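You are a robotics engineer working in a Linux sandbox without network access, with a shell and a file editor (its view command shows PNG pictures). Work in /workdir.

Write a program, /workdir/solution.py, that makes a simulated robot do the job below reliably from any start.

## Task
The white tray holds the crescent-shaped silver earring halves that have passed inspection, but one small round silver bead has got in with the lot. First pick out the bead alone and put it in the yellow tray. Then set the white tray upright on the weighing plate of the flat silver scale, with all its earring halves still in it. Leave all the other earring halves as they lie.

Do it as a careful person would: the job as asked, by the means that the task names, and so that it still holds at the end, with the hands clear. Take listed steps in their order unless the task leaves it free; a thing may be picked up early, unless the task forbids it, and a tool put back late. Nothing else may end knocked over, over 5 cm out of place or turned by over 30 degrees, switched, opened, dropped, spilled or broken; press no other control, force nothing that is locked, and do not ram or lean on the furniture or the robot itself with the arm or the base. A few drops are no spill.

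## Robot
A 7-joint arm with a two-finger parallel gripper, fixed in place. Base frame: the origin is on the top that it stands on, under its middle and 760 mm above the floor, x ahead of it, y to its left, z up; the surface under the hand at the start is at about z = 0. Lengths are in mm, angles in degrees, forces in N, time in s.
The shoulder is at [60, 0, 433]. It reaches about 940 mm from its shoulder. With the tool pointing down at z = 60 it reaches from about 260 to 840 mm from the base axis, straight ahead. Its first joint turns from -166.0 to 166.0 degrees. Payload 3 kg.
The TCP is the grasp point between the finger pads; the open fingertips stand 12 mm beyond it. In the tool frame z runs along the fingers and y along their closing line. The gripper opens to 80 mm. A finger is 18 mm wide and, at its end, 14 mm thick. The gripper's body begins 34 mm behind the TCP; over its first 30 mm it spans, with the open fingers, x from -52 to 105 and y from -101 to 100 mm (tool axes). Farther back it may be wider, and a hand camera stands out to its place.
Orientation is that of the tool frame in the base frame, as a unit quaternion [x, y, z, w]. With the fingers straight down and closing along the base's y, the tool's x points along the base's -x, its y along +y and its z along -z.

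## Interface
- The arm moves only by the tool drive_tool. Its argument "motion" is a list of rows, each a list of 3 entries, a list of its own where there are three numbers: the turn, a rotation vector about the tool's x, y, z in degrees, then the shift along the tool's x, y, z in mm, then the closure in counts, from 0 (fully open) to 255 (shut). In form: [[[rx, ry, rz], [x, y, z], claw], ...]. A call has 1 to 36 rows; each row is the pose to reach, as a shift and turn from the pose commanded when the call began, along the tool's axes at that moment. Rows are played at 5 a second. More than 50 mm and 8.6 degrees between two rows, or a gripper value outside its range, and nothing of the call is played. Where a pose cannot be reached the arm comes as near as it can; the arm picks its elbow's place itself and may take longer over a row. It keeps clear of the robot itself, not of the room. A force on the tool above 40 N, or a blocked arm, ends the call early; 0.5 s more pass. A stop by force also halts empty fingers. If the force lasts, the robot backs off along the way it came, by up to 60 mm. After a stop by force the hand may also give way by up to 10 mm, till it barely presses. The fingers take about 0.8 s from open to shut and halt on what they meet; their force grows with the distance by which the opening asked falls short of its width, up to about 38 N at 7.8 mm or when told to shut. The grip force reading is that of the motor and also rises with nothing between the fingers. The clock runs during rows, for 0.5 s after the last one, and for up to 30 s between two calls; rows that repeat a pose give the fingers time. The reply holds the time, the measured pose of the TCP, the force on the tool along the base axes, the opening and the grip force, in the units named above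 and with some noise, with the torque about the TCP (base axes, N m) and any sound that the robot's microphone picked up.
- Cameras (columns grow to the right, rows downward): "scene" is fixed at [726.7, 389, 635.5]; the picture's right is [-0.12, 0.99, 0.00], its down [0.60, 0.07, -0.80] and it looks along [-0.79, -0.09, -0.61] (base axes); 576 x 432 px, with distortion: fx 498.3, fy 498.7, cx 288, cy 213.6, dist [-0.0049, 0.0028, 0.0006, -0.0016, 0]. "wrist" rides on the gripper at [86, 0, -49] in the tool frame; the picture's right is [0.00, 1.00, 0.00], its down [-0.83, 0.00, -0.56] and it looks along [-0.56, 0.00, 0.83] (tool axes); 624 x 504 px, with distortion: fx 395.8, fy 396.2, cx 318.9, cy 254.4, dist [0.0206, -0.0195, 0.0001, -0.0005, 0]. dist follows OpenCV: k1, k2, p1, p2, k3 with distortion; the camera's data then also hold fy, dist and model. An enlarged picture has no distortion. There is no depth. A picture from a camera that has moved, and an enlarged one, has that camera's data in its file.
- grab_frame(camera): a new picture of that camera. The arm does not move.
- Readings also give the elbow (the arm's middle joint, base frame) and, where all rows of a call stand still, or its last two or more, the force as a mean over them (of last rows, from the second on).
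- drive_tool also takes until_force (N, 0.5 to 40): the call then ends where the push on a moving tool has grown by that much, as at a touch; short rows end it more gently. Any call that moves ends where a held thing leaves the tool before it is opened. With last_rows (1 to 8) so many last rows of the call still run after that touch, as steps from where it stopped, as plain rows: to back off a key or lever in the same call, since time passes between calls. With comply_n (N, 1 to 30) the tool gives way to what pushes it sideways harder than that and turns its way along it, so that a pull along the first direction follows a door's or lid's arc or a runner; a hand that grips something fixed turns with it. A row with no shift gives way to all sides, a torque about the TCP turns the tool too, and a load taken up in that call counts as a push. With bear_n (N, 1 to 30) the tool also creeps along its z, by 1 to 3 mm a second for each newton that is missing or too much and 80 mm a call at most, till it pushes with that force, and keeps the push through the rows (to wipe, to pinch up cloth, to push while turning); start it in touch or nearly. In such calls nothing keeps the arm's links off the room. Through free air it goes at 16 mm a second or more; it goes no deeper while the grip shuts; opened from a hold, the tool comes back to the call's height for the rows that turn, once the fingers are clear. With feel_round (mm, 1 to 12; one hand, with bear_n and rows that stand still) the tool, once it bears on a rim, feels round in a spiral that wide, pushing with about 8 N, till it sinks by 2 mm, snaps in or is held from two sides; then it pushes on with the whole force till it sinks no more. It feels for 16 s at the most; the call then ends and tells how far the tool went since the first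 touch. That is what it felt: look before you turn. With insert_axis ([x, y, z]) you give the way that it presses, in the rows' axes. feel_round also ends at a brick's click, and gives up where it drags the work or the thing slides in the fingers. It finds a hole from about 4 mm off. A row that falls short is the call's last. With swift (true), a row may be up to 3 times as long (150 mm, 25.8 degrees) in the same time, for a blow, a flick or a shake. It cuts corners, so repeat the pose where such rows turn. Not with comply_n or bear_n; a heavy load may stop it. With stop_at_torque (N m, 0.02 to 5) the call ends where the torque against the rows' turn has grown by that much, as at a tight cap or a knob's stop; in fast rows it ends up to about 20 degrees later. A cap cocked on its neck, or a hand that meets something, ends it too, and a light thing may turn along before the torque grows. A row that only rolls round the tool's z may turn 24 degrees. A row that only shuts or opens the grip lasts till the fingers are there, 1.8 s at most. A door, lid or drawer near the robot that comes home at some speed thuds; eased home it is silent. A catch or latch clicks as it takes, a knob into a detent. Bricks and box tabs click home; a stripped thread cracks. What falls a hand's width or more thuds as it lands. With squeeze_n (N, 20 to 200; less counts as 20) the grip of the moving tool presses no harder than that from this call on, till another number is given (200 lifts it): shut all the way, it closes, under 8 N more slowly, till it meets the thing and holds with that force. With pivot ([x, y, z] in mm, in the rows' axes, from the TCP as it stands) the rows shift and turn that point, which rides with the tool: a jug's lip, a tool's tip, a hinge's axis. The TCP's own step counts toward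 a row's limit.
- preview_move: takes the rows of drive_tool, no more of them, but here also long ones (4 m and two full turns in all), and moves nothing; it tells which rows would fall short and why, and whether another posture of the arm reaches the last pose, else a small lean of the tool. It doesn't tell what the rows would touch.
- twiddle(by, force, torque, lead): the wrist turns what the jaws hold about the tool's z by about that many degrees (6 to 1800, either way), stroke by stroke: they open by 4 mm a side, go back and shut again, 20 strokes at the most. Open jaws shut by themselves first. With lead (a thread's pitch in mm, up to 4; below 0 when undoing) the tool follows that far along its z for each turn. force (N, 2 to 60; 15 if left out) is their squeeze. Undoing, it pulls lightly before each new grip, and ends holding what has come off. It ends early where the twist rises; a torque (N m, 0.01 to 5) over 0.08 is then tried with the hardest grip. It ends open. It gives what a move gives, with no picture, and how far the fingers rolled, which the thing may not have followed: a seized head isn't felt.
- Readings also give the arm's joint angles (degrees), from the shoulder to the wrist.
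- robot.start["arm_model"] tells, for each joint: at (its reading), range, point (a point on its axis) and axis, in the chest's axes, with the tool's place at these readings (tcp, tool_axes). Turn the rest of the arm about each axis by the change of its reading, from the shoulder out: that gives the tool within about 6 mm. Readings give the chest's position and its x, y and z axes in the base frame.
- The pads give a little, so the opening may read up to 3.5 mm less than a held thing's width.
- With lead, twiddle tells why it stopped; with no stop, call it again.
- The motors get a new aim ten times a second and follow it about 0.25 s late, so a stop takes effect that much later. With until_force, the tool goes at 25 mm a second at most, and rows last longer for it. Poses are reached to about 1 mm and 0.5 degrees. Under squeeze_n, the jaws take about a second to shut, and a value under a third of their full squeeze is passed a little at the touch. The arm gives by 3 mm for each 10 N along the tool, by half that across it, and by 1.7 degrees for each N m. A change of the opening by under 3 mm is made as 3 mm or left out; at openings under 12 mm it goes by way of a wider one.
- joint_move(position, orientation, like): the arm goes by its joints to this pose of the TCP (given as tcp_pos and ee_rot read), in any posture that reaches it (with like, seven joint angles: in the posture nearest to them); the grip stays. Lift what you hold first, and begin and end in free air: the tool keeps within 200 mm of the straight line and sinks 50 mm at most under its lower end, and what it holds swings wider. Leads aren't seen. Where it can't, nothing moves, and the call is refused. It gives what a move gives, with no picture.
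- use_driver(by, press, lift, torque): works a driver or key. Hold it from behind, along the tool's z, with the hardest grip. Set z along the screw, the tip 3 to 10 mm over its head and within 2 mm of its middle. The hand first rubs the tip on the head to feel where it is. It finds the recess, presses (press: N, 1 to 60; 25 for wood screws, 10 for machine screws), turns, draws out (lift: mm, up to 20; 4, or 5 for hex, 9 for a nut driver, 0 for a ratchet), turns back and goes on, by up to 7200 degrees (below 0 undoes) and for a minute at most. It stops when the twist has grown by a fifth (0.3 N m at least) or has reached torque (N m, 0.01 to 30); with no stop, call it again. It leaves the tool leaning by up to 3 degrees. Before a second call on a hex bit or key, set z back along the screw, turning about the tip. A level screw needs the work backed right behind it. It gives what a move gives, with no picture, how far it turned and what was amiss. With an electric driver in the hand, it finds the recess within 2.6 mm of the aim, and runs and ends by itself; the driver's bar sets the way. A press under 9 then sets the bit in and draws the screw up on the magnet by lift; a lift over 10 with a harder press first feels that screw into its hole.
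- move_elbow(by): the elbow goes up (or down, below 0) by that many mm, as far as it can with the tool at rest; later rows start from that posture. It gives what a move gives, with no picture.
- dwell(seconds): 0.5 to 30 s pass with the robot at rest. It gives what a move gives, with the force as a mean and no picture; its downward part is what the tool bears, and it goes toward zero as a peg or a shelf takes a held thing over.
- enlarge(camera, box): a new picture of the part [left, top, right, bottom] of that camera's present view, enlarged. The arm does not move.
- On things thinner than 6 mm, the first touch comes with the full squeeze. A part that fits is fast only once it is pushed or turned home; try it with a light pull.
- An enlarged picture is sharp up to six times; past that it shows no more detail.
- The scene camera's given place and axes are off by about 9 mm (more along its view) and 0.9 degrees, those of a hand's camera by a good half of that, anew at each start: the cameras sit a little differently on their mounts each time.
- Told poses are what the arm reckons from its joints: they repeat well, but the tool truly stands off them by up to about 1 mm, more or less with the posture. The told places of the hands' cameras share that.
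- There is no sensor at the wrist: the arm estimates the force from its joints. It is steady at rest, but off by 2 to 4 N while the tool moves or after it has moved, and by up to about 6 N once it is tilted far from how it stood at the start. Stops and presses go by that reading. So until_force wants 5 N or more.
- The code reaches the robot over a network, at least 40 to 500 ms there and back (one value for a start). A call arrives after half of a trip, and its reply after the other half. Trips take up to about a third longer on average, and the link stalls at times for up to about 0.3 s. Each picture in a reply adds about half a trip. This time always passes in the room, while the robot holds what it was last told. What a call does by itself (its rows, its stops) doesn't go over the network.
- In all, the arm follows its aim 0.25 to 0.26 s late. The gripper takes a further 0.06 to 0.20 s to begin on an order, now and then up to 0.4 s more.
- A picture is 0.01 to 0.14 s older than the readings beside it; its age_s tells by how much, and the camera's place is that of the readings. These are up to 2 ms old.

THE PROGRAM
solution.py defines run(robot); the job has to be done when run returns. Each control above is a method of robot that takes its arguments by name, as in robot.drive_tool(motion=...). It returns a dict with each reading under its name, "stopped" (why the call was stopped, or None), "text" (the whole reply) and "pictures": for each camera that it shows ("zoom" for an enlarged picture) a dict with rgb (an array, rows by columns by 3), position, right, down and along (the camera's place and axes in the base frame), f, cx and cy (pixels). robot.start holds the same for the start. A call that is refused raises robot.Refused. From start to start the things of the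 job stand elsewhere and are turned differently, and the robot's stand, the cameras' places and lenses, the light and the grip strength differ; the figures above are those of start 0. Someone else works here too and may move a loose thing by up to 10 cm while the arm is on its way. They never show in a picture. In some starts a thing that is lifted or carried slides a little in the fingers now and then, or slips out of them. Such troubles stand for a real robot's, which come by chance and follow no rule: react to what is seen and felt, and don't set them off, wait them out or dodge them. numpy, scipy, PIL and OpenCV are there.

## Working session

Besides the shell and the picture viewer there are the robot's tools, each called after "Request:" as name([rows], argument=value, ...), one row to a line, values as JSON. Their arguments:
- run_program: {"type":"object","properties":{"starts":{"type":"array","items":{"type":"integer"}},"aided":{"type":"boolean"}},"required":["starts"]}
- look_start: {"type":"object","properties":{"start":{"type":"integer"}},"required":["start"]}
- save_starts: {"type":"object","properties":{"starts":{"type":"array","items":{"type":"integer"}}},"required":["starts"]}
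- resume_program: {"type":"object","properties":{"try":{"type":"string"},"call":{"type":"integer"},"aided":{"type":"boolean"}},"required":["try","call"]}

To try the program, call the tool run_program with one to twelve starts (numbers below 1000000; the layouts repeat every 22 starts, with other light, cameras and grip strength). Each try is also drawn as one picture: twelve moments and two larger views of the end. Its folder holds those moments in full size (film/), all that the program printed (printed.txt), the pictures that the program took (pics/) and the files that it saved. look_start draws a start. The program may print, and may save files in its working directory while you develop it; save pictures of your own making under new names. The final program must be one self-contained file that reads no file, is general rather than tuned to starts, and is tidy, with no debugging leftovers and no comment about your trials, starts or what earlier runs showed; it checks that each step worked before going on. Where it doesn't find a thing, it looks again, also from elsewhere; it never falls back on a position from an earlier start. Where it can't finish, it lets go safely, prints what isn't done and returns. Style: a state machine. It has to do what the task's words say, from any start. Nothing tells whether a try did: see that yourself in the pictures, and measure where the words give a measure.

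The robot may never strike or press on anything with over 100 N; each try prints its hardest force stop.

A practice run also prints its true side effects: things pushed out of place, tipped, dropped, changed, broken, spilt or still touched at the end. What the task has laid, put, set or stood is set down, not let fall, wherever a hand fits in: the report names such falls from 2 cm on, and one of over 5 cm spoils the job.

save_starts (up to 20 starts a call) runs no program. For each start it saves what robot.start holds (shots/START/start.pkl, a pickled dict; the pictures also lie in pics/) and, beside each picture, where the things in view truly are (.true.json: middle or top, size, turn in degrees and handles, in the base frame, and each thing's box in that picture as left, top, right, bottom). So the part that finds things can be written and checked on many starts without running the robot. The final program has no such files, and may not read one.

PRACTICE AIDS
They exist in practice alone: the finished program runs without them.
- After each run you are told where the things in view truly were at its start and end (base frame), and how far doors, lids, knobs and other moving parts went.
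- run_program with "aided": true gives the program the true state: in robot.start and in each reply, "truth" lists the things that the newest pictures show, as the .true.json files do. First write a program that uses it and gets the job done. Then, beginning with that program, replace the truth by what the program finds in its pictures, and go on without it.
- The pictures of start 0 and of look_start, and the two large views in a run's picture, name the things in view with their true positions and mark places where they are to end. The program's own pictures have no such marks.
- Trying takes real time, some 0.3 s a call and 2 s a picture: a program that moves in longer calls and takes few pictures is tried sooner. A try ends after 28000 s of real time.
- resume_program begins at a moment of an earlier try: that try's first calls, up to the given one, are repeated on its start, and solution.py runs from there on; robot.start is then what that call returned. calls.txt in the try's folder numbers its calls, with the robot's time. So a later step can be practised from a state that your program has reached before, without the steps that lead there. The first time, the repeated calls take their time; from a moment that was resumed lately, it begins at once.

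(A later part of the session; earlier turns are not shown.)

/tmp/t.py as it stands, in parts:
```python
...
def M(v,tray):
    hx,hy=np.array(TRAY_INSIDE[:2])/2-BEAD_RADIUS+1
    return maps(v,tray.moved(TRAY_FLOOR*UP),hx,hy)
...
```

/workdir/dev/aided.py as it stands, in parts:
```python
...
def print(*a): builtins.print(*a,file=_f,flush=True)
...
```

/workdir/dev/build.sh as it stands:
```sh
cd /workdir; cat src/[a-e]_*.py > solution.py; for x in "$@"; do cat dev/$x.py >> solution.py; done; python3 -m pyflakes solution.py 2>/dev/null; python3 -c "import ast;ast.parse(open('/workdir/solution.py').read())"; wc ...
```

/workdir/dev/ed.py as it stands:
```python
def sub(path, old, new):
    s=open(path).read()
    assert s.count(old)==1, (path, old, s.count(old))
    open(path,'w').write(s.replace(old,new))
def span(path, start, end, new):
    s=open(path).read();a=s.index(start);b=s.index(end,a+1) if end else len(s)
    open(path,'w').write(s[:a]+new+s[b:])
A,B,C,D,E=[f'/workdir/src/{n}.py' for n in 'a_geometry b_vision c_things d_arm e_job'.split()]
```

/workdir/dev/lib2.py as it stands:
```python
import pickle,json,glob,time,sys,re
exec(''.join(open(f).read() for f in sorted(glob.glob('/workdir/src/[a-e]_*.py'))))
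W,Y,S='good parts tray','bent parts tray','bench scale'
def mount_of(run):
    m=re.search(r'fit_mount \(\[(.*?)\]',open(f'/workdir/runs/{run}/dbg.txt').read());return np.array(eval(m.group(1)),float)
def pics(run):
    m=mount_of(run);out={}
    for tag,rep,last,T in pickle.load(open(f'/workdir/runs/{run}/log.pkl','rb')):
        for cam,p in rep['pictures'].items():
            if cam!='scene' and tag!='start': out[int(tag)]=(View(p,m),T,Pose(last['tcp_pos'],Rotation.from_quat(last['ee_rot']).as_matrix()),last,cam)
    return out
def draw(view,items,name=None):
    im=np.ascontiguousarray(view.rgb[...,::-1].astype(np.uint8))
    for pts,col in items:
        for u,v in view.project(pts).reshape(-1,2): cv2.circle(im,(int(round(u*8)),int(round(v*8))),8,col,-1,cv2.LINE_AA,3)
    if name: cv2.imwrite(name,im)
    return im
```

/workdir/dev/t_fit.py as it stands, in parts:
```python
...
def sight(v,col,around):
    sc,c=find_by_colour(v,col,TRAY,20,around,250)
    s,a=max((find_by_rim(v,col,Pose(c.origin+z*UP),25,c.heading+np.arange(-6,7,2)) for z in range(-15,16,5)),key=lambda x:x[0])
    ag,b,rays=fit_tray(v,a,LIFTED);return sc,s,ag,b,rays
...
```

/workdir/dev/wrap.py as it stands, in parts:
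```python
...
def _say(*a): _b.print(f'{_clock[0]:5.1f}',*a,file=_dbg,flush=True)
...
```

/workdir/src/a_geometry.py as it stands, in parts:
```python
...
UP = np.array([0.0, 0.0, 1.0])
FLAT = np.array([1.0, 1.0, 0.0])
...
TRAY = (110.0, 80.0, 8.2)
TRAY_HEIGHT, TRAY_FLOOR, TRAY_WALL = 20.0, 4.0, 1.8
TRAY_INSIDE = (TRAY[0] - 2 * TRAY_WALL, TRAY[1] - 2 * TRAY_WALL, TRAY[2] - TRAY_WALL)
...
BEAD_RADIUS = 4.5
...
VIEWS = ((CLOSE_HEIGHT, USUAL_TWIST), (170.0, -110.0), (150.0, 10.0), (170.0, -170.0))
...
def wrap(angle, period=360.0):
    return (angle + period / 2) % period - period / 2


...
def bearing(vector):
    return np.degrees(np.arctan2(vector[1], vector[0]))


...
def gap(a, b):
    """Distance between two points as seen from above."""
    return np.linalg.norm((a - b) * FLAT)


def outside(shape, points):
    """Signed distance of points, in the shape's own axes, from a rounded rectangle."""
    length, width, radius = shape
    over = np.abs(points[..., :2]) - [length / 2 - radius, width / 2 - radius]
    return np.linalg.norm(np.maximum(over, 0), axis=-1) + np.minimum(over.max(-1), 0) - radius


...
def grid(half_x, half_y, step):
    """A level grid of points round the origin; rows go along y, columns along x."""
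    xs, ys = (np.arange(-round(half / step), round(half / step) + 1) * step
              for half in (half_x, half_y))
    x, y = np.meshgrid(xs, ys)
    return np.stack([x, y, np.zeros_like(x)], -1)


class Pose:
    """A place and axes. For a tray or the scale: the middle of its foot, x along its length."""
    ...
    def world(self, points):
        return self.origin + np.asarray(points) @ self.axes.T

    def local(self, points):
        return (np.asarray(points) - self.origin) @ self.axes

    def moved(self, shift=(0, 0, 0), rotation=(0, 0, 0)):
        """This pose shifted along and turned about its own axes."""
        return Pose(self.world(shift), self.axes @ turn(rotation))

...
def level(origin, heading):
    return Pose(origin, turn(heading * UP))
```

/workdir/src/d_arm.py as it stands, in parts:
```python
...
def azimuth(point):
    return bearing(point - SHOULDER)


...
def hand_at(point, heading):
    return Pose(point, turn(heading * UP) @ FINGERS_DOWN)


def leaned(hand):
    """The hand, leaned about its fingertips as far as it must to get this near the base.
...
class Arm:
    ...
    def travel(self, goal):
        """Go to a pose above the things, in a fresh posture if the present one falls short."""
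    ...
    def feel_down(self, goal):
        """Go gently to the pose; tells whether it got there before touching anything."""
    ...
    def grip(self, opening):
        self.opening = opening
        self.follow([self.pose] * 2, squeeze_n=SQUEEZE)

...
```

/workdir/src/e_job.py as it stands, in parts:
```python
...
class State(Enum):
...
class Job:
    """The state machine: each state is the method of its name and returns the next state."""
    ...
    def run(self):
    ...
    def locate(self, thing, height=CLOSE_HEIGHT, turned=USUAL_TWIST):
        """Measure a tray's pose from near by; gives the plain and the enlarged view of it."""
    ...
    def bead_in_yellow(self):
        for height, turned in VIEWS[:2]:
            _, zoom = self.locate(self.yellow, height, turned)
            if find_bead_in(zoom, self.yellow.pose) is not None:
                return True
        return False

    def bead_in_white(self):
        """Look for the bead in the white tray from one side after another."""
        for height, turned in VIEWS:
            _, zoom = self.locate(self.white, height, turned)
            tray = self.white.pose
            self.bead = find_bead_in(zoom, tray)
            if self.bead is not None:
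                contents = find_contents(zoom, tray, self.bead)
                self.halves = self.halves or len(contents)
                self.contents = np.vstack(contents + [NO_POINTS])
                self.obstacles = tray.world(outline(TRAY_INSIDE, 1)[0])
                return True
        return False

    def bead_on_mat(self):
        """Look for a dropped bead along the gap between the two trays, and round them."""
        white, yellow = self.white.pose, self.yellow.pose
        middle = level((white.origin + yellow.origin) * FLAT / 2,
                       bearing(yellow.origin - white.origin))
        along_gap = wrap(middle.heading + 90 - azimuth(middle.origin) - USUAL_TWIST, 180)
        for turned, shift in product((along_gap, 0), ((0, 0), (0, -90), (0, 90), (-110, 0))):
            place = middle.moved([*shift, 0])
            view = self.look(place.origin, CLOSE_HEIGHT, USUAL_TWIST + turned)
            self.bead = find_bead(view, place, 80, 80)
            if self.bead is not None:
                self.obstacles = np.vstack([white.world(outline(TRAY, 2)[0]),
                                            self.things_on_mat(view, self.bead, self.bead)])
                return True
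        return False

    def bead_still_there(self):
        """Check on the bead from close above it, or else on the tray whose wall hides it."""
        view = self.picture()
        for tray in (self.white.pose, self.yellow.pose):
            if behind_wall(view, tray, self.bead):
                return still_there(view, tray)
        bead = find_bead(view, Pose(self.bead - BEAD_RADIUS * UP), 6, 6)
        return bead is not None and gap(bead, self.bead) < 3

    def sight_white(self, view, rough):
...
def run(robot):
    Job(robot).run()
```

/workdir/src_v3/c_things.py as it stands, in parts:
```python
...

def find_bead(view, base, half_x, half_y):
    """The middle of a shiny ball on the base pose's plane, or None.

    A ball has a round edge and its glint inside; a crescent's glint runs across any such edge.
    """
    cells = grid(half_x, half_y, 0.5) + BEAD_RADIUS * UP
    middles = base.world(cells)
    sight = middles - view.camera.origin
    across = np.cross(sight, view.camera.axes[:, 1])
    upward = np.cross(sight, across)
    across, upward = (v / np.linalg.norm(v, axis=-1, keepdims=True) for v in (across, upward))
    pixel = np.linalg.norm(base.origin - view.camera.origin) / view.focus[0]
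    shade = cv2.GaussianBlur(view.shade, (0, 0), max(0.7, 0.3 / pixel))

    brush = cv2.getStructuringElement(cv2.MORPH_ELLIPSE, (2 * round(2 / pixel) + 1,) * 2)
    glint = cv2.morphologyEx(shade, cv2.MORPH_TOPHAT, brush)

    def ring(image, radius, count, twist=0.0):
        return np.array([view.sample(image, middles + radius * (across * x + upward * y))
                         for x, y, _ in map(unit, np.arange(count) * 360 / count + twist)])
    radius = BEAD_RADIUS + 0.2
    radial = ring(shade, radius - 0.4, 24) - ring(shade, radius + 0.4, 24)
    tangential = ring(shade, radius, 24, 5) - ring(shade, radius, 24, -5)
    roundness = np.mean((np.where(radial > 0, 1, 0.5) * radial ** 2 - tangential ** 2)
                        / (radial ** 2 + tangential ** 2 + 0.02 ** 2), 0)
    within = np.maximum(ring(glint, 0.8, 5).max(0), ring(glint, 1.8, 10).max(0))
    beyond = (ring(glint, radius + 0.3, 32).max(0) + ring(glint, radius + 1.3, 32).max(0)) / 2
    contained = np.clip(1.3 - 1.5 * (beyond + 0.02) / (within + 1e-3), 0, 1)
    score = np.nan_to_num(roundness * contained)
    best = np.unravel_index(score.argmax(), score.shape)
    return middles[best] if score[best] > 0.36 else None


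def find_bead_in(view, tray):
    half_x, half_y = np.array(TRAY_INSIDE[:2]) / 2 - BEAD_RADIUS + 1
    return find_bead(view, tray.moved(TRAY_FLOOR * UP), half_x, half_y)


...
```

```bash
cd /workdir; cat > /tmp/t2.py <<'EOF'
exec(open('/tmp/t.py').read().split("for run,ks,b")[0])
from multiprocessing import Pool
cv2.setNumThreads(1)
def one(run):
    txt=open(f'/workdir/runs/{run}/dbg.txt').read();P=pics(run)
    m=re.search(r'fit_mount \(\[.*?\] P\(([-\d.]+),([-\d.]+),([-\d.]+) h([-\d.]+)',txt)
    t=level([float(m.group(i)) for i in (1,2,3)],float(m.group(4)))
    ks=[int(k) for k in re.findall(r'pic (\d+) *\n.*spot_tray',txt[:m.start()])][-2:]
    S=[];b=[]
    for k in ks:
        c,s,r,co=M(P[k][0],t);w=t.world(c);S.append(cv2.dilate(np.nan_to_num(r),np.ones((3,3))));b.append(w[np.unravel_index(s.argmax(),s.shape)])
    S=np.mean(S,0);far=np.all([np.linalg.norm(w-x,axis=-1)>5 for x in b],0)
    out='%s two views: true %.2f other %.2f |'%(run[4:],S[~far].max(),S[far].max())
    for m in re.finditer(r'find_bead (\[[^\n]*\]) *\n(?:[^\n]*\n){1,7}?[^\n]*pic (\d+) *\n[^\n]*find_bead (\S+)',txt):
        bead=np.array(eval(m.group(1).split(']')[0]+']'));v=P[int(m.group(2))][0]
        if P[int(m.group(2))][2].origin[2]>60: continue
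        c,s,r,co=maps(v,Pose(bead-BEAD_RADIUS*UP),2,2);out+=' hover %s %.2f'%('gone' if m.group(3)=='None' else 'there',np.nanmax(r))
    return out
runs=[r.split('/')[-1] for r in sorted(glob.glob('/workdir/runs/04[2389]_*'))]
with Pool(2) as p:
    for o in p.map(one,runs): print(o)
EOF
python3 /tmp/t2.py
```

```text
start199 two views: true 0.63 other 0.37 | hover there 0.78
start208 two views: true 0.56 other 0.39 | hover there 0.57
start209 two views: true 0.58 other 0.40 | hover gone 0.03 hover there 0.66
start210 two views: true 0.64 other 0.37 | hover there 0.56
start211 two views: true 0.59 other 0.42 | hover there 0.77
start212 two views: true 0.61 other 0.38 | hover there 0.54
start220 two views: true 0.62 other 0.37 | hover gone 0.01 hover there 0.98
start221 two views: true 0.59 other 0.39 | hover there 0.71
start224 two views: true 0.63 other 0.45 | hover there 0.57
start242 two views: true 0.59 other 0.38 | hover gone 0.09 hover there 0.76
start213 two views: true 0.62 other 0.41 | hover there 0.69
start214 two views: true 0.59 other 0.41 | hover there 0.56
start215 two views: true 0.60 other 0.38 | hover there 0.76
start216 two views: true 0.62 other 0.37 | hover there 0.70
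start217 two views: true 0.61 other 0.41 | hover there 0.70
start218 two views: true 0.59 other 0.38 | hover there 0.63
start219 two views: true 0.64 other 0.37 | hover there 0.59
start222 two views: true 0.58 other 0.39 | hover there 0.66
start223 two views: true 0.57 other 0.43 | hover there 0.70
start243 two views: true 0.61 other 0.38 | hover there 0.71
start246 two views: true 0.63 other 0.39 | hover there 0.56
start268 two views: true 0.63 other 0.45 | hover there 0.53
start198 two views: true 0.63 other 0.41 | hover there 0.78 hover there 0.73
start220 two views: true 0.60 other 0.33 | hover gone 0.02 hover there 0.71
start224 two views: true 0.59 other 0.46 | hover there 0.60 hover there 0.46
start213 two views: true 0.53 other 0.42 | hover there 0.73 hover there 0.99
start220 two views: true 0.61 other 0.34 | hover gone 0.02 hover there 0.71
start242 two views: true 0.65 other 0.38 | hover there 0.76
```

```bash
cd /workdir; cp -r src src_v4; python3 - <<'EOF'
exec(open('/workdir/dev/ed.py').read())
sub(C,'''def find_bead(view, base, half_x, half_y):
    """The middle of a shiny ball on the base pose's plane, or None.

    A ball has a round edge and its glint inside; a crescent's glint runs across any such edge.
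    """
    cells = grid(half_x, half_y, 0.5) + BEAD_RADIUS * UP
    middles = base.world(cells)
    sight''','''def places_on(base, half_x, half_y):
    """A grid of places for the middle of a bead that lies on the base pose's plane."""
    return base.world(grid(half_x, half_y, 0.5) + BEAD_RADIUS * UP)


def places_in(tray):
    half_x, half_y = np.array(TRAY_INSIDE[:2]) / 2 - BEAD_RADIUS + 1
    return places_on(tray.moved(TRAY_FLOOR * UP), half_x, half_y)


def ball_marks(view, middles):
    """How round an edge the view shows at each place, and how well the glint keeps inside it.

    A ball has a round edge and its glint inside; a crescent's glint runs across any such edge.
    """
    sight''')
sub(C,"pixel = np.linalg.norm(base.origin - view.camera.origin) / view.focus[0]","pixel = np.linalg.norm(sight.mean((0, 1))) / view.focus[0]")
sub(C,'''    score = np.nan_to_num(roundness * contained)
    best = np.unravel_index(score.argmax(), score.shape)
    return middles[best] if score[best] > 0.36 else None


def find_bead_in(view, tray):
    half_x, half_y = np.array(TRAY_INSIDE[:2]) / 2 - BEAD_RADIUS + 1
    return find_bead(view, tray.moved(TRAY_FLOOR * UP), half_x, half_y)
''','''    return np.nan_to_num(roundness), np.nan_to_num(contained)


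def best_place(middles, score, least):
    best = np.unravel_index(score.argmax(), score.shape)
    return middles[best] if score[best] > least else None


def find_bead(view, middles):
    """Which of the places holds a shiny ball that lies by itself, or None."""
    roundness, contained = ball_marks(view, middles)
    return best_place(middles, roundness * contained, 0.36)


def find_touched_bead(views, middles):
    """Which of the places looks round from every side, though a half glints against it, or None."""
    roundness = [cv2.dilate(ball_marks(view, middles)[0], np.ones((3, 3))) for view in views]
    return best_place(middles, cv2.blur(np.mean(roundness, 0), (3, 3)), 0.48)
''')
sub(E,"find_bead_in(zoom, self.yellow.pose)","find_bead(zoom, places_in(self.yellow.pose))")
sub(E,'''        for height, turned in VIEWS:
            _, zoom = self.locate(self.white, height, turned)
            tray = self.white.pose
            self.bead = find_bead_in(zoom, tray)
''','''        zooms = []
        for height, turned in VIEWS:
            _, zoom = self.locate(self.white, height, turned)
            tray = self.white.pose
            zooms.append(zoom)
            self.bead = find_bead(zoom, places_in(tray))
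            if self.bead is None and len(zooms) == len(VIEWS):
                self.bead = find_touched_bead(zooms, places_in(tray))
''')
sub(E,'''            self.bead = find_bead(view, place, 80, 80)
            if self.bead is not None:
''','''            self.bead = find_bead(view, places_on(place, 80, 80))
            if self.bead is not None and outside(TRAY, white.local(self.bead)) > 0:
''')
sub(E,'''        bead = find_bead(view, Pose(self.bead - BEAD_RADIUS * UP), 6, 6)
        return bead is not None and gap(bead, self.bead) < 3
''','''        roundness, _ = ball_marks(view, places_on(Pose(self.bead - BEAD_RADIUS * UP), 2, 2))
        return roundness.max() > 0.3
''')
EOF
grep -n "find_bead" dev/wrap.py | cut -c1-250
cat > /tmp/t3.py <<'EOF'
exec(open('/workdir/dev/lib2.py').read())
P=pics('049_start220');tray=level([64.7,315.3,0],92.9)
Z=[P[k][0] for k in (17,19,21,23)]
m=places_in(tray)
print(find_touched_bead(Z,m))
S=cv2.blur(np.mean([cv2.dilate(ball_marks(v,m)[0],np.ones((3,3))) for v in Z],0),(3,3));print(S.max(),S[np.linalg.norm(m[...,:2]-[44,279.3],axis=-1)>5].max())
print(find_bead(P[11][0],places_in(tray)))
EOF
python3 /tmp/t3.py
cat > dev/fault_half.py <<'EOF'

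_pb=Job.place_bead;_once=[]
def _pb2(s):
    # practice only: set the bead down against the lone half, then forget about it
    if not _once:
        _once.append(1)
        W=s.white.pose;L=W.local(s.contents)
        sg=1 if L[:,0].mean()<0 else -1
        lone=L[L[:,0]*sg>10];c=lone.mean(0)*FLAT
        d=-c/np.linalg.norm(c);reach=((lone*FLAT-c)@d).max()
        spot=W.world(c+d*(reach+3.5))
        _say('spot',spot)
        h=bearing(W.axes@d);h+=180*(abs(wrap(h-azimuth(spot)+70))>90)
        s.arm.travel(leaned(hand_at(spot+45*UP,h)))
        s.arm.feel_down(leaned(hand_at(spot+(20.5)*UP,h)))
        s.arm.grip(14)
        _say('FAULT injected')
        return State.FIND_BEAD
    return _pb(s)
Job.place_bead=_pb2
EOF
sh dev/build.sh wrap fault_half; awk 'length>100{print FILENAME": "FNR}' src/*.py
```

```text
20:for _n in 'find_by_colour spot_tray settled still_there scale_still_there fit_scale face_display fit_mount find_bead find_contents way_onto'.split(): _trace(_n)
[ 43.44961475 280.17990423   8.5       ]
0.6244794359310188 0.2797084549420446
[ 62.05142279 318.16967572   8.5       ]
1277 solution.py
```

Request:
run_program(starts=[221,214,246])

```text
start 221: the program ran to its end; ended at 104 s after 74 calls; force stops 0; side effects: none; picture: runs/050_start221/film.png
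truly, at the start (base frame, mm): silver bead middle [62.0, 318.0, 9.0], turned 90.0 degrees; bent parts tray middle [68.0, 484.0, 10.0], turned -85.0 degrees; good parts tray middle [65.0, 315.0, 10.0], turned 93.0 degrees; bench scale pan top [247.0, 384.0, 18.0], turned 92.0 degrees; magnifying glass middle [-55.0, 520.0, 9.0], turned 105.0 degrees; broken parts tray middle [-40.0, 315.0, 10.0], turned 86.0 degrees; set-aside earring half middle [38.0, 346.0, 5.0], turned -50.0 degrees; lid middle [-45.0, 730.0, 51.0], turned 94.0 degrees; recast drawer middle [105.0, 742.0, 178.0], slid to 0.0 (shut 0.0, open 105.0); set-aside earring half middle [57.0, 275.0, 5.0], turned 160.0 degrees; packing box middle [-45.0, 730.0, 26.0], turned 94.0 degrees; set-aside earring half middle [80.0, 278.0, 5.0], turned 90.0 degrees; samples drawer middle [105.0, 742.0, 126.0], slid to 0.0 (shut 0.0, open 105.0); gold drawer middle [105.0, 742.0, 74.0], slid to 0.0 (shut 0.0, open 105.0); parts shovel middle [179.0, 579.0, 7.0], turned 22.0 degrees; bent drawer middle [200.0, 742.0, 178.0], slid to 0.0 (shut 0.0, open 105.0)
truly, at the end (base frame, mm): silver bead middle [63.0, 487.0, 9.0], turned -19.0 degrees; bent parts tray middle [68.0, 484.0, 10.0], turned -85.0 degrees; good parts tray middle [247.0, 387.0, 28.0], turned 2.0 degrees; bench scale pan top [247.0, 384.0, 18.0], turned 92.0 degrees; bench scale tare button middle [349.0, 443.0, 19.0], slid to -0.0 (shut 0.0, open 2.0); set-aside earring half middle [279.0, 412.0, 23.0], turned -141.0 degrees; steel weighing dish middle [325.0, 530.0, 15.0], turned 90.0 degrees; bench scale middle [265.0, 385.0, 9.0], turned 92.0 degrees; set-aside earring half middle [219.0, 416.0, 23.0], turned 149.0 degrees; set-aside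 earring half middle [206.0, 395.0, 23.0], turned 69.0 degrees; set-aside earring half middle [210.0, 372.0, 23.0], turned -1.0 degrees; tweezers leaf middle [301.0, 269.0, 4.0], turned to -0.0 degrees (shut 0.0, open 6.0); steel tweezers middle [293.0, 264.0, 4.0], turned 168.0 degrees; parts shovel middle [179.0, 579.0, 7.0], turned 22.0 degrees; beads drawer middle [200.0, 742.0, 126.0], slid to 0.0 (shut 0.0, open 105.0); small parts chest middle [200.0, 746.0, 108.0], turned 0.0 degrees
truly, parts that move: recast drawer slides from 0 (shut) to 105 (open) mm: 0 at the start, 0 to 0 on the way, 0 at the end; samples drawer slides from 0 (shut) to 105 (open) mm: 0 at the start, 0 to 0 on the way, 0 at the end; gold drawer slides from 0 (shut) to 105 (open) mm: 0 at the start, 0 to 0 on the way, 0 at the end; bent drawer slides from 0 (shut) to 105 (open) mm: 0 at the start, 0 to 0 on the way, 0 at the end; beads drawer slides from 0 (shut) to 105 (open) mm: 0 at the start, 0 to 0 on the way, 0 at the end; tweezers leaf turns from 0 (shut) to 6 (open) degrees: -0 at the start, -0 to -0 on the way, -0 at the end; bench scale tare button slides from 0 (shut) to 2 (open) mm: -0 at the start, -0 to -0 on the way, -0 at the end; plated drawer slides from 0 (shut) to 105 (open) mm: 0 at the start, 0 to 0 on the way, 0 at the end
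Done.

start 214: the program ran to its end; ended at 113 s after 71 calls; force stops 0; side effects: none; picture: runs/050_start214/film.png
truly, at the start (base frame, mm): silver bead middle [304.0, 216.0, 9.0], turned 45.0 degrees; bent parts tray middle [389.0, 304.0, 10.0], turned 43.0 degrees; good parts tray middle [304.0, 212.0, 10.0], turned 48.0 degrees; bench scale pan top [482.0, 132.0, 18.0], turned 47.0 degrees; tweezers leaf middle [439.0, 12.0, 4.0], turned to -0.0 degrees (shut 0.0, open 6.0); steel tweezers middle [430.0, 15.0, 4.0], turned 123.0 degrees; bench scale tare button middle [595.0, 102.0, 19.0], slid to -0.0 (shut 0.0, open 2.0); bench scale middle [495.0, 120.0, 9.0], turned 47.0 degrees; steel weighing dish middle [640.0, 180.0, 15.0], turned 45.0 degrees
truly, at the end (base frame, mm): silver bead middle [389.0, 304.0, 9.0], turned -60.0 degrees; bent parts tray middle [389.0, 304.0, 10.0], turned 43.0 degrees; good parts tray middle [482.0, 135.0, 28.0], turned 47.0 degrees; bench scale pan top [482.0, 132.0, 18.0], turned 47.0 degrees; bench scale tare button middle [595.0, 102.0, 19.0], slid to -0.0 (shut 0.0, open 2.0); steel weighing dish middle [640.0, 180.0, 15.0], turned 45.0 degrees; bench scale middle [495.0, 120.0, 9.0], turned 47.0 degrees; set-aside earring half middle [466.0, 98.0, 23.0], turned 44.0 degrees; set-aside earring half middle [486.0, 175.0, 23.0], turned -96.0 degrees; set-aside earring half middle [447.0, 112.0, 23.0], turned 114.0 degrees; set-aside earring half middle [441.0, 136.0, 23.0], turned -166.0 degrees; bent drawer middle [702.0, 419.0, 178.0], slid to 0.0 (shut 0.0, open 105.0); seconds drawer middle [769.0, 351.0, 74.0], slid to 0.0 (shut 0.0, open 105.0); tweezers leaf middle [439.0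, 12.0, 4.0], turned to -0.0 degrees (shut 0.0, open 6.0); steel tweezers middle [430.0, 15.0, 4.0], turned 123.0 degrees; parts shovel middle [572.0, 318.0, 7.0], turned -23.0 degrees
truly, parts that move: tweezers leaf turns from 0 (shut) to 6 (open) degrees: -0 at the start, -0 to -0 on the way, -0 at the end; bench scale tare button slides from 0 (shut) to 2 (open) mm: -0 at the start, -0 to -0 on the way, -0 at the end; bent drawer slides from 0 (shut) to 105 (open) mm: 0 at the start, 0 to 0 on the way, 0 at the end; recast drawer slides from 0 (shut) to 105 (open) mm: 0 at the start, 0 to 0 on the way, 0 at the end; seconds drawer slides from 0 (shut) to 105 (open) mm: 0 at the start, 0 to 0 on the way, 0 at the end; copper drawer slides from 0 (shut) to 105 (open) mm: 0 at the start, 0 to 0 on the way, 0 at the end; returns drawer slides from 0 (shut) to 105 (open) mm: 0 at the start, 0 to 0 on the way, 0 at the end
Done.

start 246: the program ran to its end; ended at 90 s after 68 calls; force stops 0; side effects: none; picture: runs/050_start246/film.png
truly, at the start (base frame, mm): silver bead middle [181.0, -198.0, 9.0], turned -45.0 degrees; bent parts tray middle [273.0, -314.0, 10.0], turned 143.0 degrees; good parts tray middle [177.0, -198.0, 10.0], turned -42.0 degrees; bench scale pan top [97.0, -376.0, 18.0], turned -43.0 degrees; bench scale middle [85.0, -389.0, 9.0], turned -43.0 degrees; bent drawer middle [383.0, -596.0, 178.0], slid to 0.0 (shut 0.0, open 105.0); recast drawer middle [451.0, -528.0, 178.0], slid to 0.0 (shut 0.0, open 105.0); parts shovel middle [283.0, -466.0, 7.0], turned -113.0 degrees; set-aside earring half middle [218.0, -202.0, 5.0], turned 175.0 degrees; bench scale tare button middle [66.0, -489.0, 19.0],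 slid to -0.0 (shut 0.0, open 2.0); set-aside earring half middle [140.0, -183.0, 5.0], turned -45.0 degrees; silver bead middle [375.0, -588.0, 121.0], turned -45.0 degrees; steel weighing dish middle [145.0, -534.0, 15.0], turned -45.0 degrees; set-aside earring half middle [154.0, -164.0, 5.0], turned 25.0 degrees; beads drawer middle [383.0, -596.0, 126.0], slid to 0.0 (shut 0.0, open 105.0); set-aside earring half middle [177.0, -157.0, 5.0], turned 105.0 degrees
truly, at the end (base frame, mm): silver bead middle [274.0, -314.0, 8.0], turned -165.0 degrees; bent parts tray middle [273.0, -314.0, 10.0], turned 143.0 degrees; good parts tray middle [97.0, -378.0, 28.0], turned -43.0 degrees; bench scale pan top [97.0, -376.0, 18.0], turned -43.0 degrees; bench scale tare button middle [66.0, -489.0, 19.0], slid to -0.0 (shut 0.0, open 2.0); set-aside earring half middle [60.0, -362.0, 23.0], turned -46.0 degrees; bench scale middle [85.0, -389.0, 9.0], turned -43.0 degrees; steel weighing dish middle [145.0, -534.0, 15.0], turned -45.0 degrees; set-aside earring half middle [74.0, -343.0, 23.0], turned 24.0 degrees; set-aside earring half middle [137.0, -382.0, 23.0], turned 174.0 degrees; set-aside earring half middle [98.0, -337.0, 23.0], turned 104.0 degrees; tweezers leaf middle [-23.0, -333.0, 4.0], turned to -0.0 degrees (shut 0.0, open 6.0); steel tweezers middle [-20.0, -323.0, 4.0], turned 33.0 degrees; rejected broken earring half middle [-116.0, -258.0, 1.0], turned 155.0 degrees; parts shovel middle [283.0, -466.0, 7.0], turned -113.0 degrees; rejected broken earring half middle [-118.0, -248.0, 1.0], turned 85.0 degrees
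truly, parts that move: bent drawer slides from 0 (shut) to 105 (open) mm: 0 at the start, 0 to 0 on the way, 0 at the end; recast drawer slides from 0 (shut) to 105 (open) mm: 0 at the start, 0 to 0 on the way, 0 at the end; bench scale tare button slides from 0 (shut) to 2 (open) mm: -0 at the start, -0 to -0 on the way, -0 at the end; beads drawer slides from 0 (shut) to 105 (open) mm: 0 at the start, 0 to 0 on the way, 0 at the end; samples drawer slides from 0 (shut) to 105 (open) mm: 0 at the start, 0 to 0 on the way, 0 at the end; tweezers leaf turns from 0 (shut) to 6 (open) degrees: -0 at the start, -0 to -0 on the way, -0 at the end; gold drawer slides from 0 (shut) to 105 (open) mm: 0 at the start, 0 to 0 on the way, 0 at the end; plated drawer slides from 0 (shut) to 105 (open) mm: 0 at the start, 0 to 0 on the way, 0 at the end
Done.
```

```bash
cd /workdir; for s in 221 214 246; do echo == $s; grep "FAULT" -A60 runs/050_start$s/dbg.txt | grep "find_bead\|pick_bead\|make_room\|place_bead\|w 7\.\|w 8\." | cut -c1-110 | head -12; done; sh dev/build.sh; cat src/b_vision.py
```

```text
== 221
 43.9    find_bead None 
 47.5    find_bead None 
 52.6    find_bead [47.6, 340.0, 8.5] 
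 52.6    find_bead State.PICK_BEAD [1.1s]
 62.6 drive 3 [50.8, 337.2, 19.9] -38 [87, 41, 9, 153, 22, -15, -70] Fz 2.0 w 8.1  
 63.8 drive 3 [50.7, 337.2, 44.6] -38 [88, 36, 8, 156, 23, -12, -70] Fz 0.1 w 8.1  
 63.8    pick_bead State.PLACE_BEAD 
 65.7 drive 6 [67.8, 483.5, 45.6] -40 [97, 40, -4, 132, 20, 8, -66] Fz -1.4 w 8.1  
 67.8 drive 7 [67.1, 484.2, 19.7] -40 [96, 44, -3, 130, 20, 6, -66] Fz 0.5 w 8.1  
 69.3    place_bead State.CHECK_BEAD 
 74.1    find_bead [63.1, 487.1, 8.5] 
== 214
 48.9    find_bead [308.5, 242.1, 8.5] 
 48.9    find_bead State.PICK_BEAD 
 58.0 drive 3 [308.5, 242.2, 19.4] -41 [46, 41, -5, 152, -14, -13, -83] Fz 1.0 w 8.0  
 59.5 drive 3 [308.2, 241.9, 45.1] -41 [46, 35, -4, 155, -14, -10, -83] Fz -0.6 w 8.0  
 59.5    pick_bead State.PLACE_BEAD 
 61.1 drive 4 [389.0, 303.7, 45.5] -42 [39, 38, 1, 139, -11, 3, -87] Fz 1.5 w 8.0  
 64.0 drive 7 [388.7, 304.6, 19.7] -42 [40, 43, 0, 137, -11, 0, -86] Fz 0.7 w 8.0  
 65.7    place_bead State.CHECK_BEAD 
 69.7    find_bead [389.1, 303.8, 8.5] 
== 246
 36.0    find_bead [176.3, -203.1, 8.5] 
 36.0    find_bead State.PICK_BEAD 
 44.6 drive 3 [176.6, -204.4, 17.4] -100 [-50, 46, -15, 165, -25, -30, -119] Fz -1.2 w 8.6  
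 46.0 drive 3 [176.4, -205.1, 45.5] -100 [-51, 38, -16, 168, -28, -26, -119] Fz 0.3 w 8.6  
 46.0    pick_bead State.PLACE_BEAD 
 47.8 drive 6 [272.5, -314.5, 45.1] -96 [-58, 36, -4, 149, -32, -6, -114] Fz 0.6 w 8.6  
 50.3 drive 7 [273.9, -314.5, 18.1] -96 [-55, 42, -7, 146, -31, -9, -113] Fz 0.2 w 8.6  
 52.0    place_bead State.CHECK_BEAD 
 55.1    find_bead [273.9, -314.3, 8.5] 
1207 solution.py

# ---------------------------------------------------------------- vision

class View:
    """A picture with its camera; mount corrects the camera's told place and axes."""

    def __init__(self, picture, mount=np.zeros(6)):
        axes = np.column_stack([picture[key] for key in ("right", "down", "along")])
        self.told = Pose(picture["position"], axes)
        self.camera = self.told.moved(mount[:3], mount[3:])
        self.focus = np.array([picture["f"], picture.get("fy", picture["f"])])
        self.middle = np.array([picture["cx"], picture["cy"]])
        self.dist = picture.get("dist", np.zeros(5))
        self.rgb = picture["rgb"].astype(np.float32)
        self.shade = np.log(self.rgb.mean(2) + 10)

    def project(self, points):
        seen = self.camera.local(points)
        x, y = np.moveaxis(seen[..., :2] / np.maximum(seen[..., 2:], 1e-3), -1, 0)
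        k1, k2, p1, p2, k3 = self.dist
        r2 = np.minimum(x * x + y * y, 2.0)
        gain = 1 + r2 * (k1 + r2 * (k2 + r2 * k3))
        bent = [x * gain + 2 * p1 * x * y + p2 * (r2 + 2 * x * x),
                y * gain + 2 * p2 * x * y + p1 * (r2 + 2 * y * y)]
        pixels = np.stack(bent, -1) * self.focus + self.middle
        return np.where((r2 < 2.0)[..., None], pixels, -1e3)

    def sample(self, image, points):
        """The image's values at a 2D array of points in space; NaN outside the picture."""
        pixels = self.project(points).astype(np.float32)
        return cv2.remap(image, pixels, None, cv2.INTER_LINEAR,
                         borderMode=cv2.BORDER_CONSTANT, borderValue=(np.nan,) * 4)

    def at_height(self, points, height):
        """Where the lines of sight to the points pass this height."""
        sight = points - self.camera.origin
        return self.camera.origin + sight * (height - self.camera.origin[2]) / sight[..., 2:]

    def contrast(self, points):
        """The steepest change of any colour close round each of the points."""
        smooth = np.log(cv2.GaussianBlur(self.rgb, (0, 0), 1.0) + 20)
        change = cv2.morphologyEx(smooth, cv2.MORPH_GRADIENT, np.ones((7, 7)))
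        return self.sample(change.max(2), points)

    def share(self, colour):
        """How much, from 0 to 1, each pixel is of the colour: silver takes in white too."""
        red, green, blue = np.moveaxis(cv2.GaussianBlur(self.rgb, (0, 0), 0.7), -1, 0)
        total = red + green + blue + 1
        teal, yellow = (green - red) / total, (green - blue) / total

        def ramp(value, none, full):
            return np.clip((value - none) / (full - none), 0, 1)

        if colour == "yellow":
            return ramp(yellow, 0.08, 0.14) * ramp(teal, 0.04, 0.01) * ramp(teal, -0.22, -0.16)
        if colour == "mat":
            return ramp(teal, 0.04, 0.08) * ramp(yellow, 0.13, 0.09)
        return ramp(abs(teal), 0.08, 0.04) * ramp(yellow, 0.11, 0.07) * ramp(total, 120, 190)


def best_match(maps, templates, plane, step, headings):
    """Slide and turn templates over maps of a plane; gives the best score and its pose."""
    best, pose = -np.inf, None
    for heading in headings:
        score = sum(cv2.filter2D(image, -1, template, borderType=cv2.BORDER_CONSTANT)
                    for image, template in zip(maps, templates(heading)))
        _, peak, _, (column, row) = cv2.minMaxLoc(score)
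        if peak > best:
            shift = [column - score.shape[1] // 2, row - score.shape[0] // 2, 0]
            best, pose = peak, plane.moved(np.array(shift) * step, heading * UP)
    return best, pose


def find_by_colour(view, colour, shape, height, around, reach):
    """Find a patch of a colour and outline that stands on the mat; gives (score, pose)."""
    step, band = shape[0] / 40, 22.0
    points = around * FLAT + grid(reach, reach, step) + 0.6 * height * UP
    own, mat = (np.nan_to_num(view.sample(view.share(name), points)) for name in (colour, "mat"))
    half = np.hypot(*shape[:2]) / 2 + band
    cells = grid(half, half, step)

    def templates(heading):
        distance = outside(shape, cells @ turn(heading * UP))
        core, ring = distance < 0, (distance > 8) & (distance < band)
        core, ring = core / core.sum(), ring / ring.sum()
        return np.float32(0.75 * core - 0.75 * ring), np.float32(0.25 * ring)

    return best_match((own, mat), templates, Pose(around * FLAT), step, range(0, 180, 6))


def find_by_rim(view, colour, plane, reach, headings):
    """Find a tray that stands on the plane by its bright rim; gives (score, pose)."""
    half = np.hypot(*TRAY[:2]) / 2 + 2
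    points = plane.world(grid(reach + half, reach + half, 1.0) + TRAY_HEIGHT * UP)
    shade = cv2.GaussianBlur(view.sample(view.shade, points), (0, 0), 0.7)
    slope_y, slope_x = np.nan_to_num(np.gradient(shade))
    own = cv2.dilate(np.nan_to_num(view.sample(view.share(colour), points)), np.ones((3, 3)))
    gain = own / (np.hypot(slope_x, slope_y) + 0.02)
    cells = grid(half, half, 1.0)

    def templates(heading):
        distance = outside(TRAY, cells @ turn(heading * UP))
        inner, outer = (np.maximum(0, 1 - abs(distance - at)) for at in (-TRAY_WALL - 0.4, 0.4))
        weight = (inner - 0.5 * outer) / (1.5 * inner.sum())
        return [np.float32(weight * normal) for normal in np.gradient(distance)[::-1]]

    maps = np.float32(slope_x * gain), np.float32(slope_y * gain)
    return best_match(maps, templates, plane, 1.0, headings)


def edge_rays(view, image, pose, shape, height, search, least):
    """Rays, in the camera's axes, to where the image rises outward across an outline."""
    points, normals = outline(shape, shape[0] / 40)
    offsets = np.arange(-search - 1.5, search + 1.6, 0.25)
    across = (points + height * UP)[:, None] + normals[:, None] * offsets[:, None]
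    along = np.cross(UP, normals)[:, None]
    profile = np.mean([view.sample(image, pose.world(across + along * k)) for k in (-1, 0, 1)], 0)
    kernel = np.float32([[-1, -2, -3, -3, -2, 0, 2, 3, 3, 2, 1]]) / 11
    rise = np.nan_to_num(cv2.filter2D(profile, -1, kernel))[:, 5:-5]
    rows, peak = np.arange(len(rise)), rise[:, 1:-1].argmax(1) + 1
    before, top, after = (rise[rows, peak + k] for k in (-1, 0, 1))
    clear = (top > least) & (top >= before) & (top >= after)
    bend = np.maximum(2 * top - before - after, 1e-6)
    exact = offsets[peak + 5] + 0.125 * (after - before) / bend
    edges = points + height * UP + normals * exact[:, None]
    return view.camera.local(pose.world(edges[clear])), len(points)


def edge_errors(camera, rays, pose, shape, height):
    """How far the rays pass the outline of a thing at this pose."""
    eye, rays = pose.local(camera.origin), rays @ camera.axes.T @ pose.axes
    return outside(shape, eye + rays * ((height - eye[2]) / rays[:, 2:]))


def fit_outline(view, image, pose, shape, height, searches, least, free):
    """Fit a pose to an outline's edges; free lists which of its six values may change.

    Gives the share of the outline that agrees, the pose and the rays to the edges.
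    """
    for search in searches:
        rays, count = edge_rays(view, image, pose, shape, height, search, least)
        if len(rays) < 12:
            return 0.0, pose, rays

        def trial(values, start=pose):
            change = np.zeros(6)
            change[free] = values
            return start.moved(change[:3], change[3:])

        def errors(values):
            return np.append(edge_errors(view.camera, rays, trial(values), shape, height),
                             0.01 * values)

        fit = least_squares(errors, np.zeros(len(free)), loss="cauchy", f_scale=0.2 * search)
        pose = trial(fit.x)
    agree = abs(fit.fun[:len(rays)]) < 0.4 * search
    return agree.sum() / count, pose, rays[agree]


SLIDING, LOOSE = [0, 1, 5], [0, 1, 2, 3, 4, 5]


def fit_tray(view, pose, free=SLIDING):
    return fit_outline(view, view.shade, pose, TRAY_INSIDE, TRAY_HEIGHT, (3, 1.5, 1), 0.02, free)


def spot_tray(view, colour, planes, reach, headings):
    """Find a tray on or near one of the planes; gives its pose or None, and rays to its rim."""
    matches = [find_by_rim(view, colour, plane, reach, headings) for plane in planes]
    matches.sort(key=lambda match: -match[0])
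    agreed, tray, rays = max((fit_tray(view, pose, LOOSE) for _, pose in matches[:3]),
                             key=lambda fit: fit[0])
    return tray if agreed > 0.75 else None, rays


def settled(view, tray):
    """The tray's pose, made exact if it stands flat on the mat or on the scale."""
    if tray.tilt > 3:
        return tray
    support = 0.0 if tray.origin[2] < SCALE_HEIGHT / 2 else SCALE_HEIGHT
    rim = view.at_height(tray.world(TRAY_HEIGHT * UP), support + TRAY_HEIGHT)
    return fit_tray(view, level(rim - TRAY_HEIGHT * UP, tray.heading))[1]


def still_there(view, tray):
    """Whether the part of the rim that a near view shows is where it was."""
    agreed, found, _ = fit_tray(view, tray)
    return agreed > 0.25 and gap(found.origin, tray.origin) < 2.5


def fit_scale(view, pose):
    not_silver = -view.share("silver")
    return fit_outline(view, not_silver, pose, SCALE, SCALE_HEIGHT, (14, 8), 0.2, SLIDING)


def scale_still_there(view, scale):
    """Whether the part of the scale's edge that the view takes in is where it was."""
    edge = scale.world(outline(SCALE, 5)[0] + SCALE_HEIGHT * UP)
    in_view = np.isfinite(view.sample(view.shade, edge[None])).mean()
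    agreed, found, _ = fit_scale(view, scale)
    return in_view < 0.2 or (agreed > 0.3 * in_view and gap(found.origin, scale.origin) < 8)


def fit_mount(sightings):
    """The camera's offset on its mount, from (view, tray pose, rays) of one unmoved tray.

    Gives the mount, the tray's pose and the worst view's mean error.
    """
    first = sightings[-1][1]
    start = level(first.origin * FLAT, first.heading)

    def misses(values):
        tray = start.moved([*values[6:8], 0], values[8] * UP)
        return tray, [edge_errors(view.told.moved(values[:3], values[3:6]), rays, tray,
                                  TRAY_INSIDE, TRAY_HEIGHT) for view, _, rays in sightings]

    def errors(values):
        return np.concatenate(misses(values)[1] + [values[:3] / 5, values[3:6] / 0.3])

    fit = least_squares(errors, np.zeros(9))
    tray, missed = misses(fit.x)
    return fit.x[:6], tray, max(abs(miss).mean() for miss in missed)
```

```bash
cd /workdir; grep -n "_say\|_trace\|pickle\|open(\|truth\|find_bead_in\|FAULT" solution.py; tail -4 solution.py; md5sum solution.py; cp solution.py final_candidate.py
```

```text
def run(robot):
    Job(robot).run()
9caef44d382256ac5c54f89f3616a720  solution.py
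```

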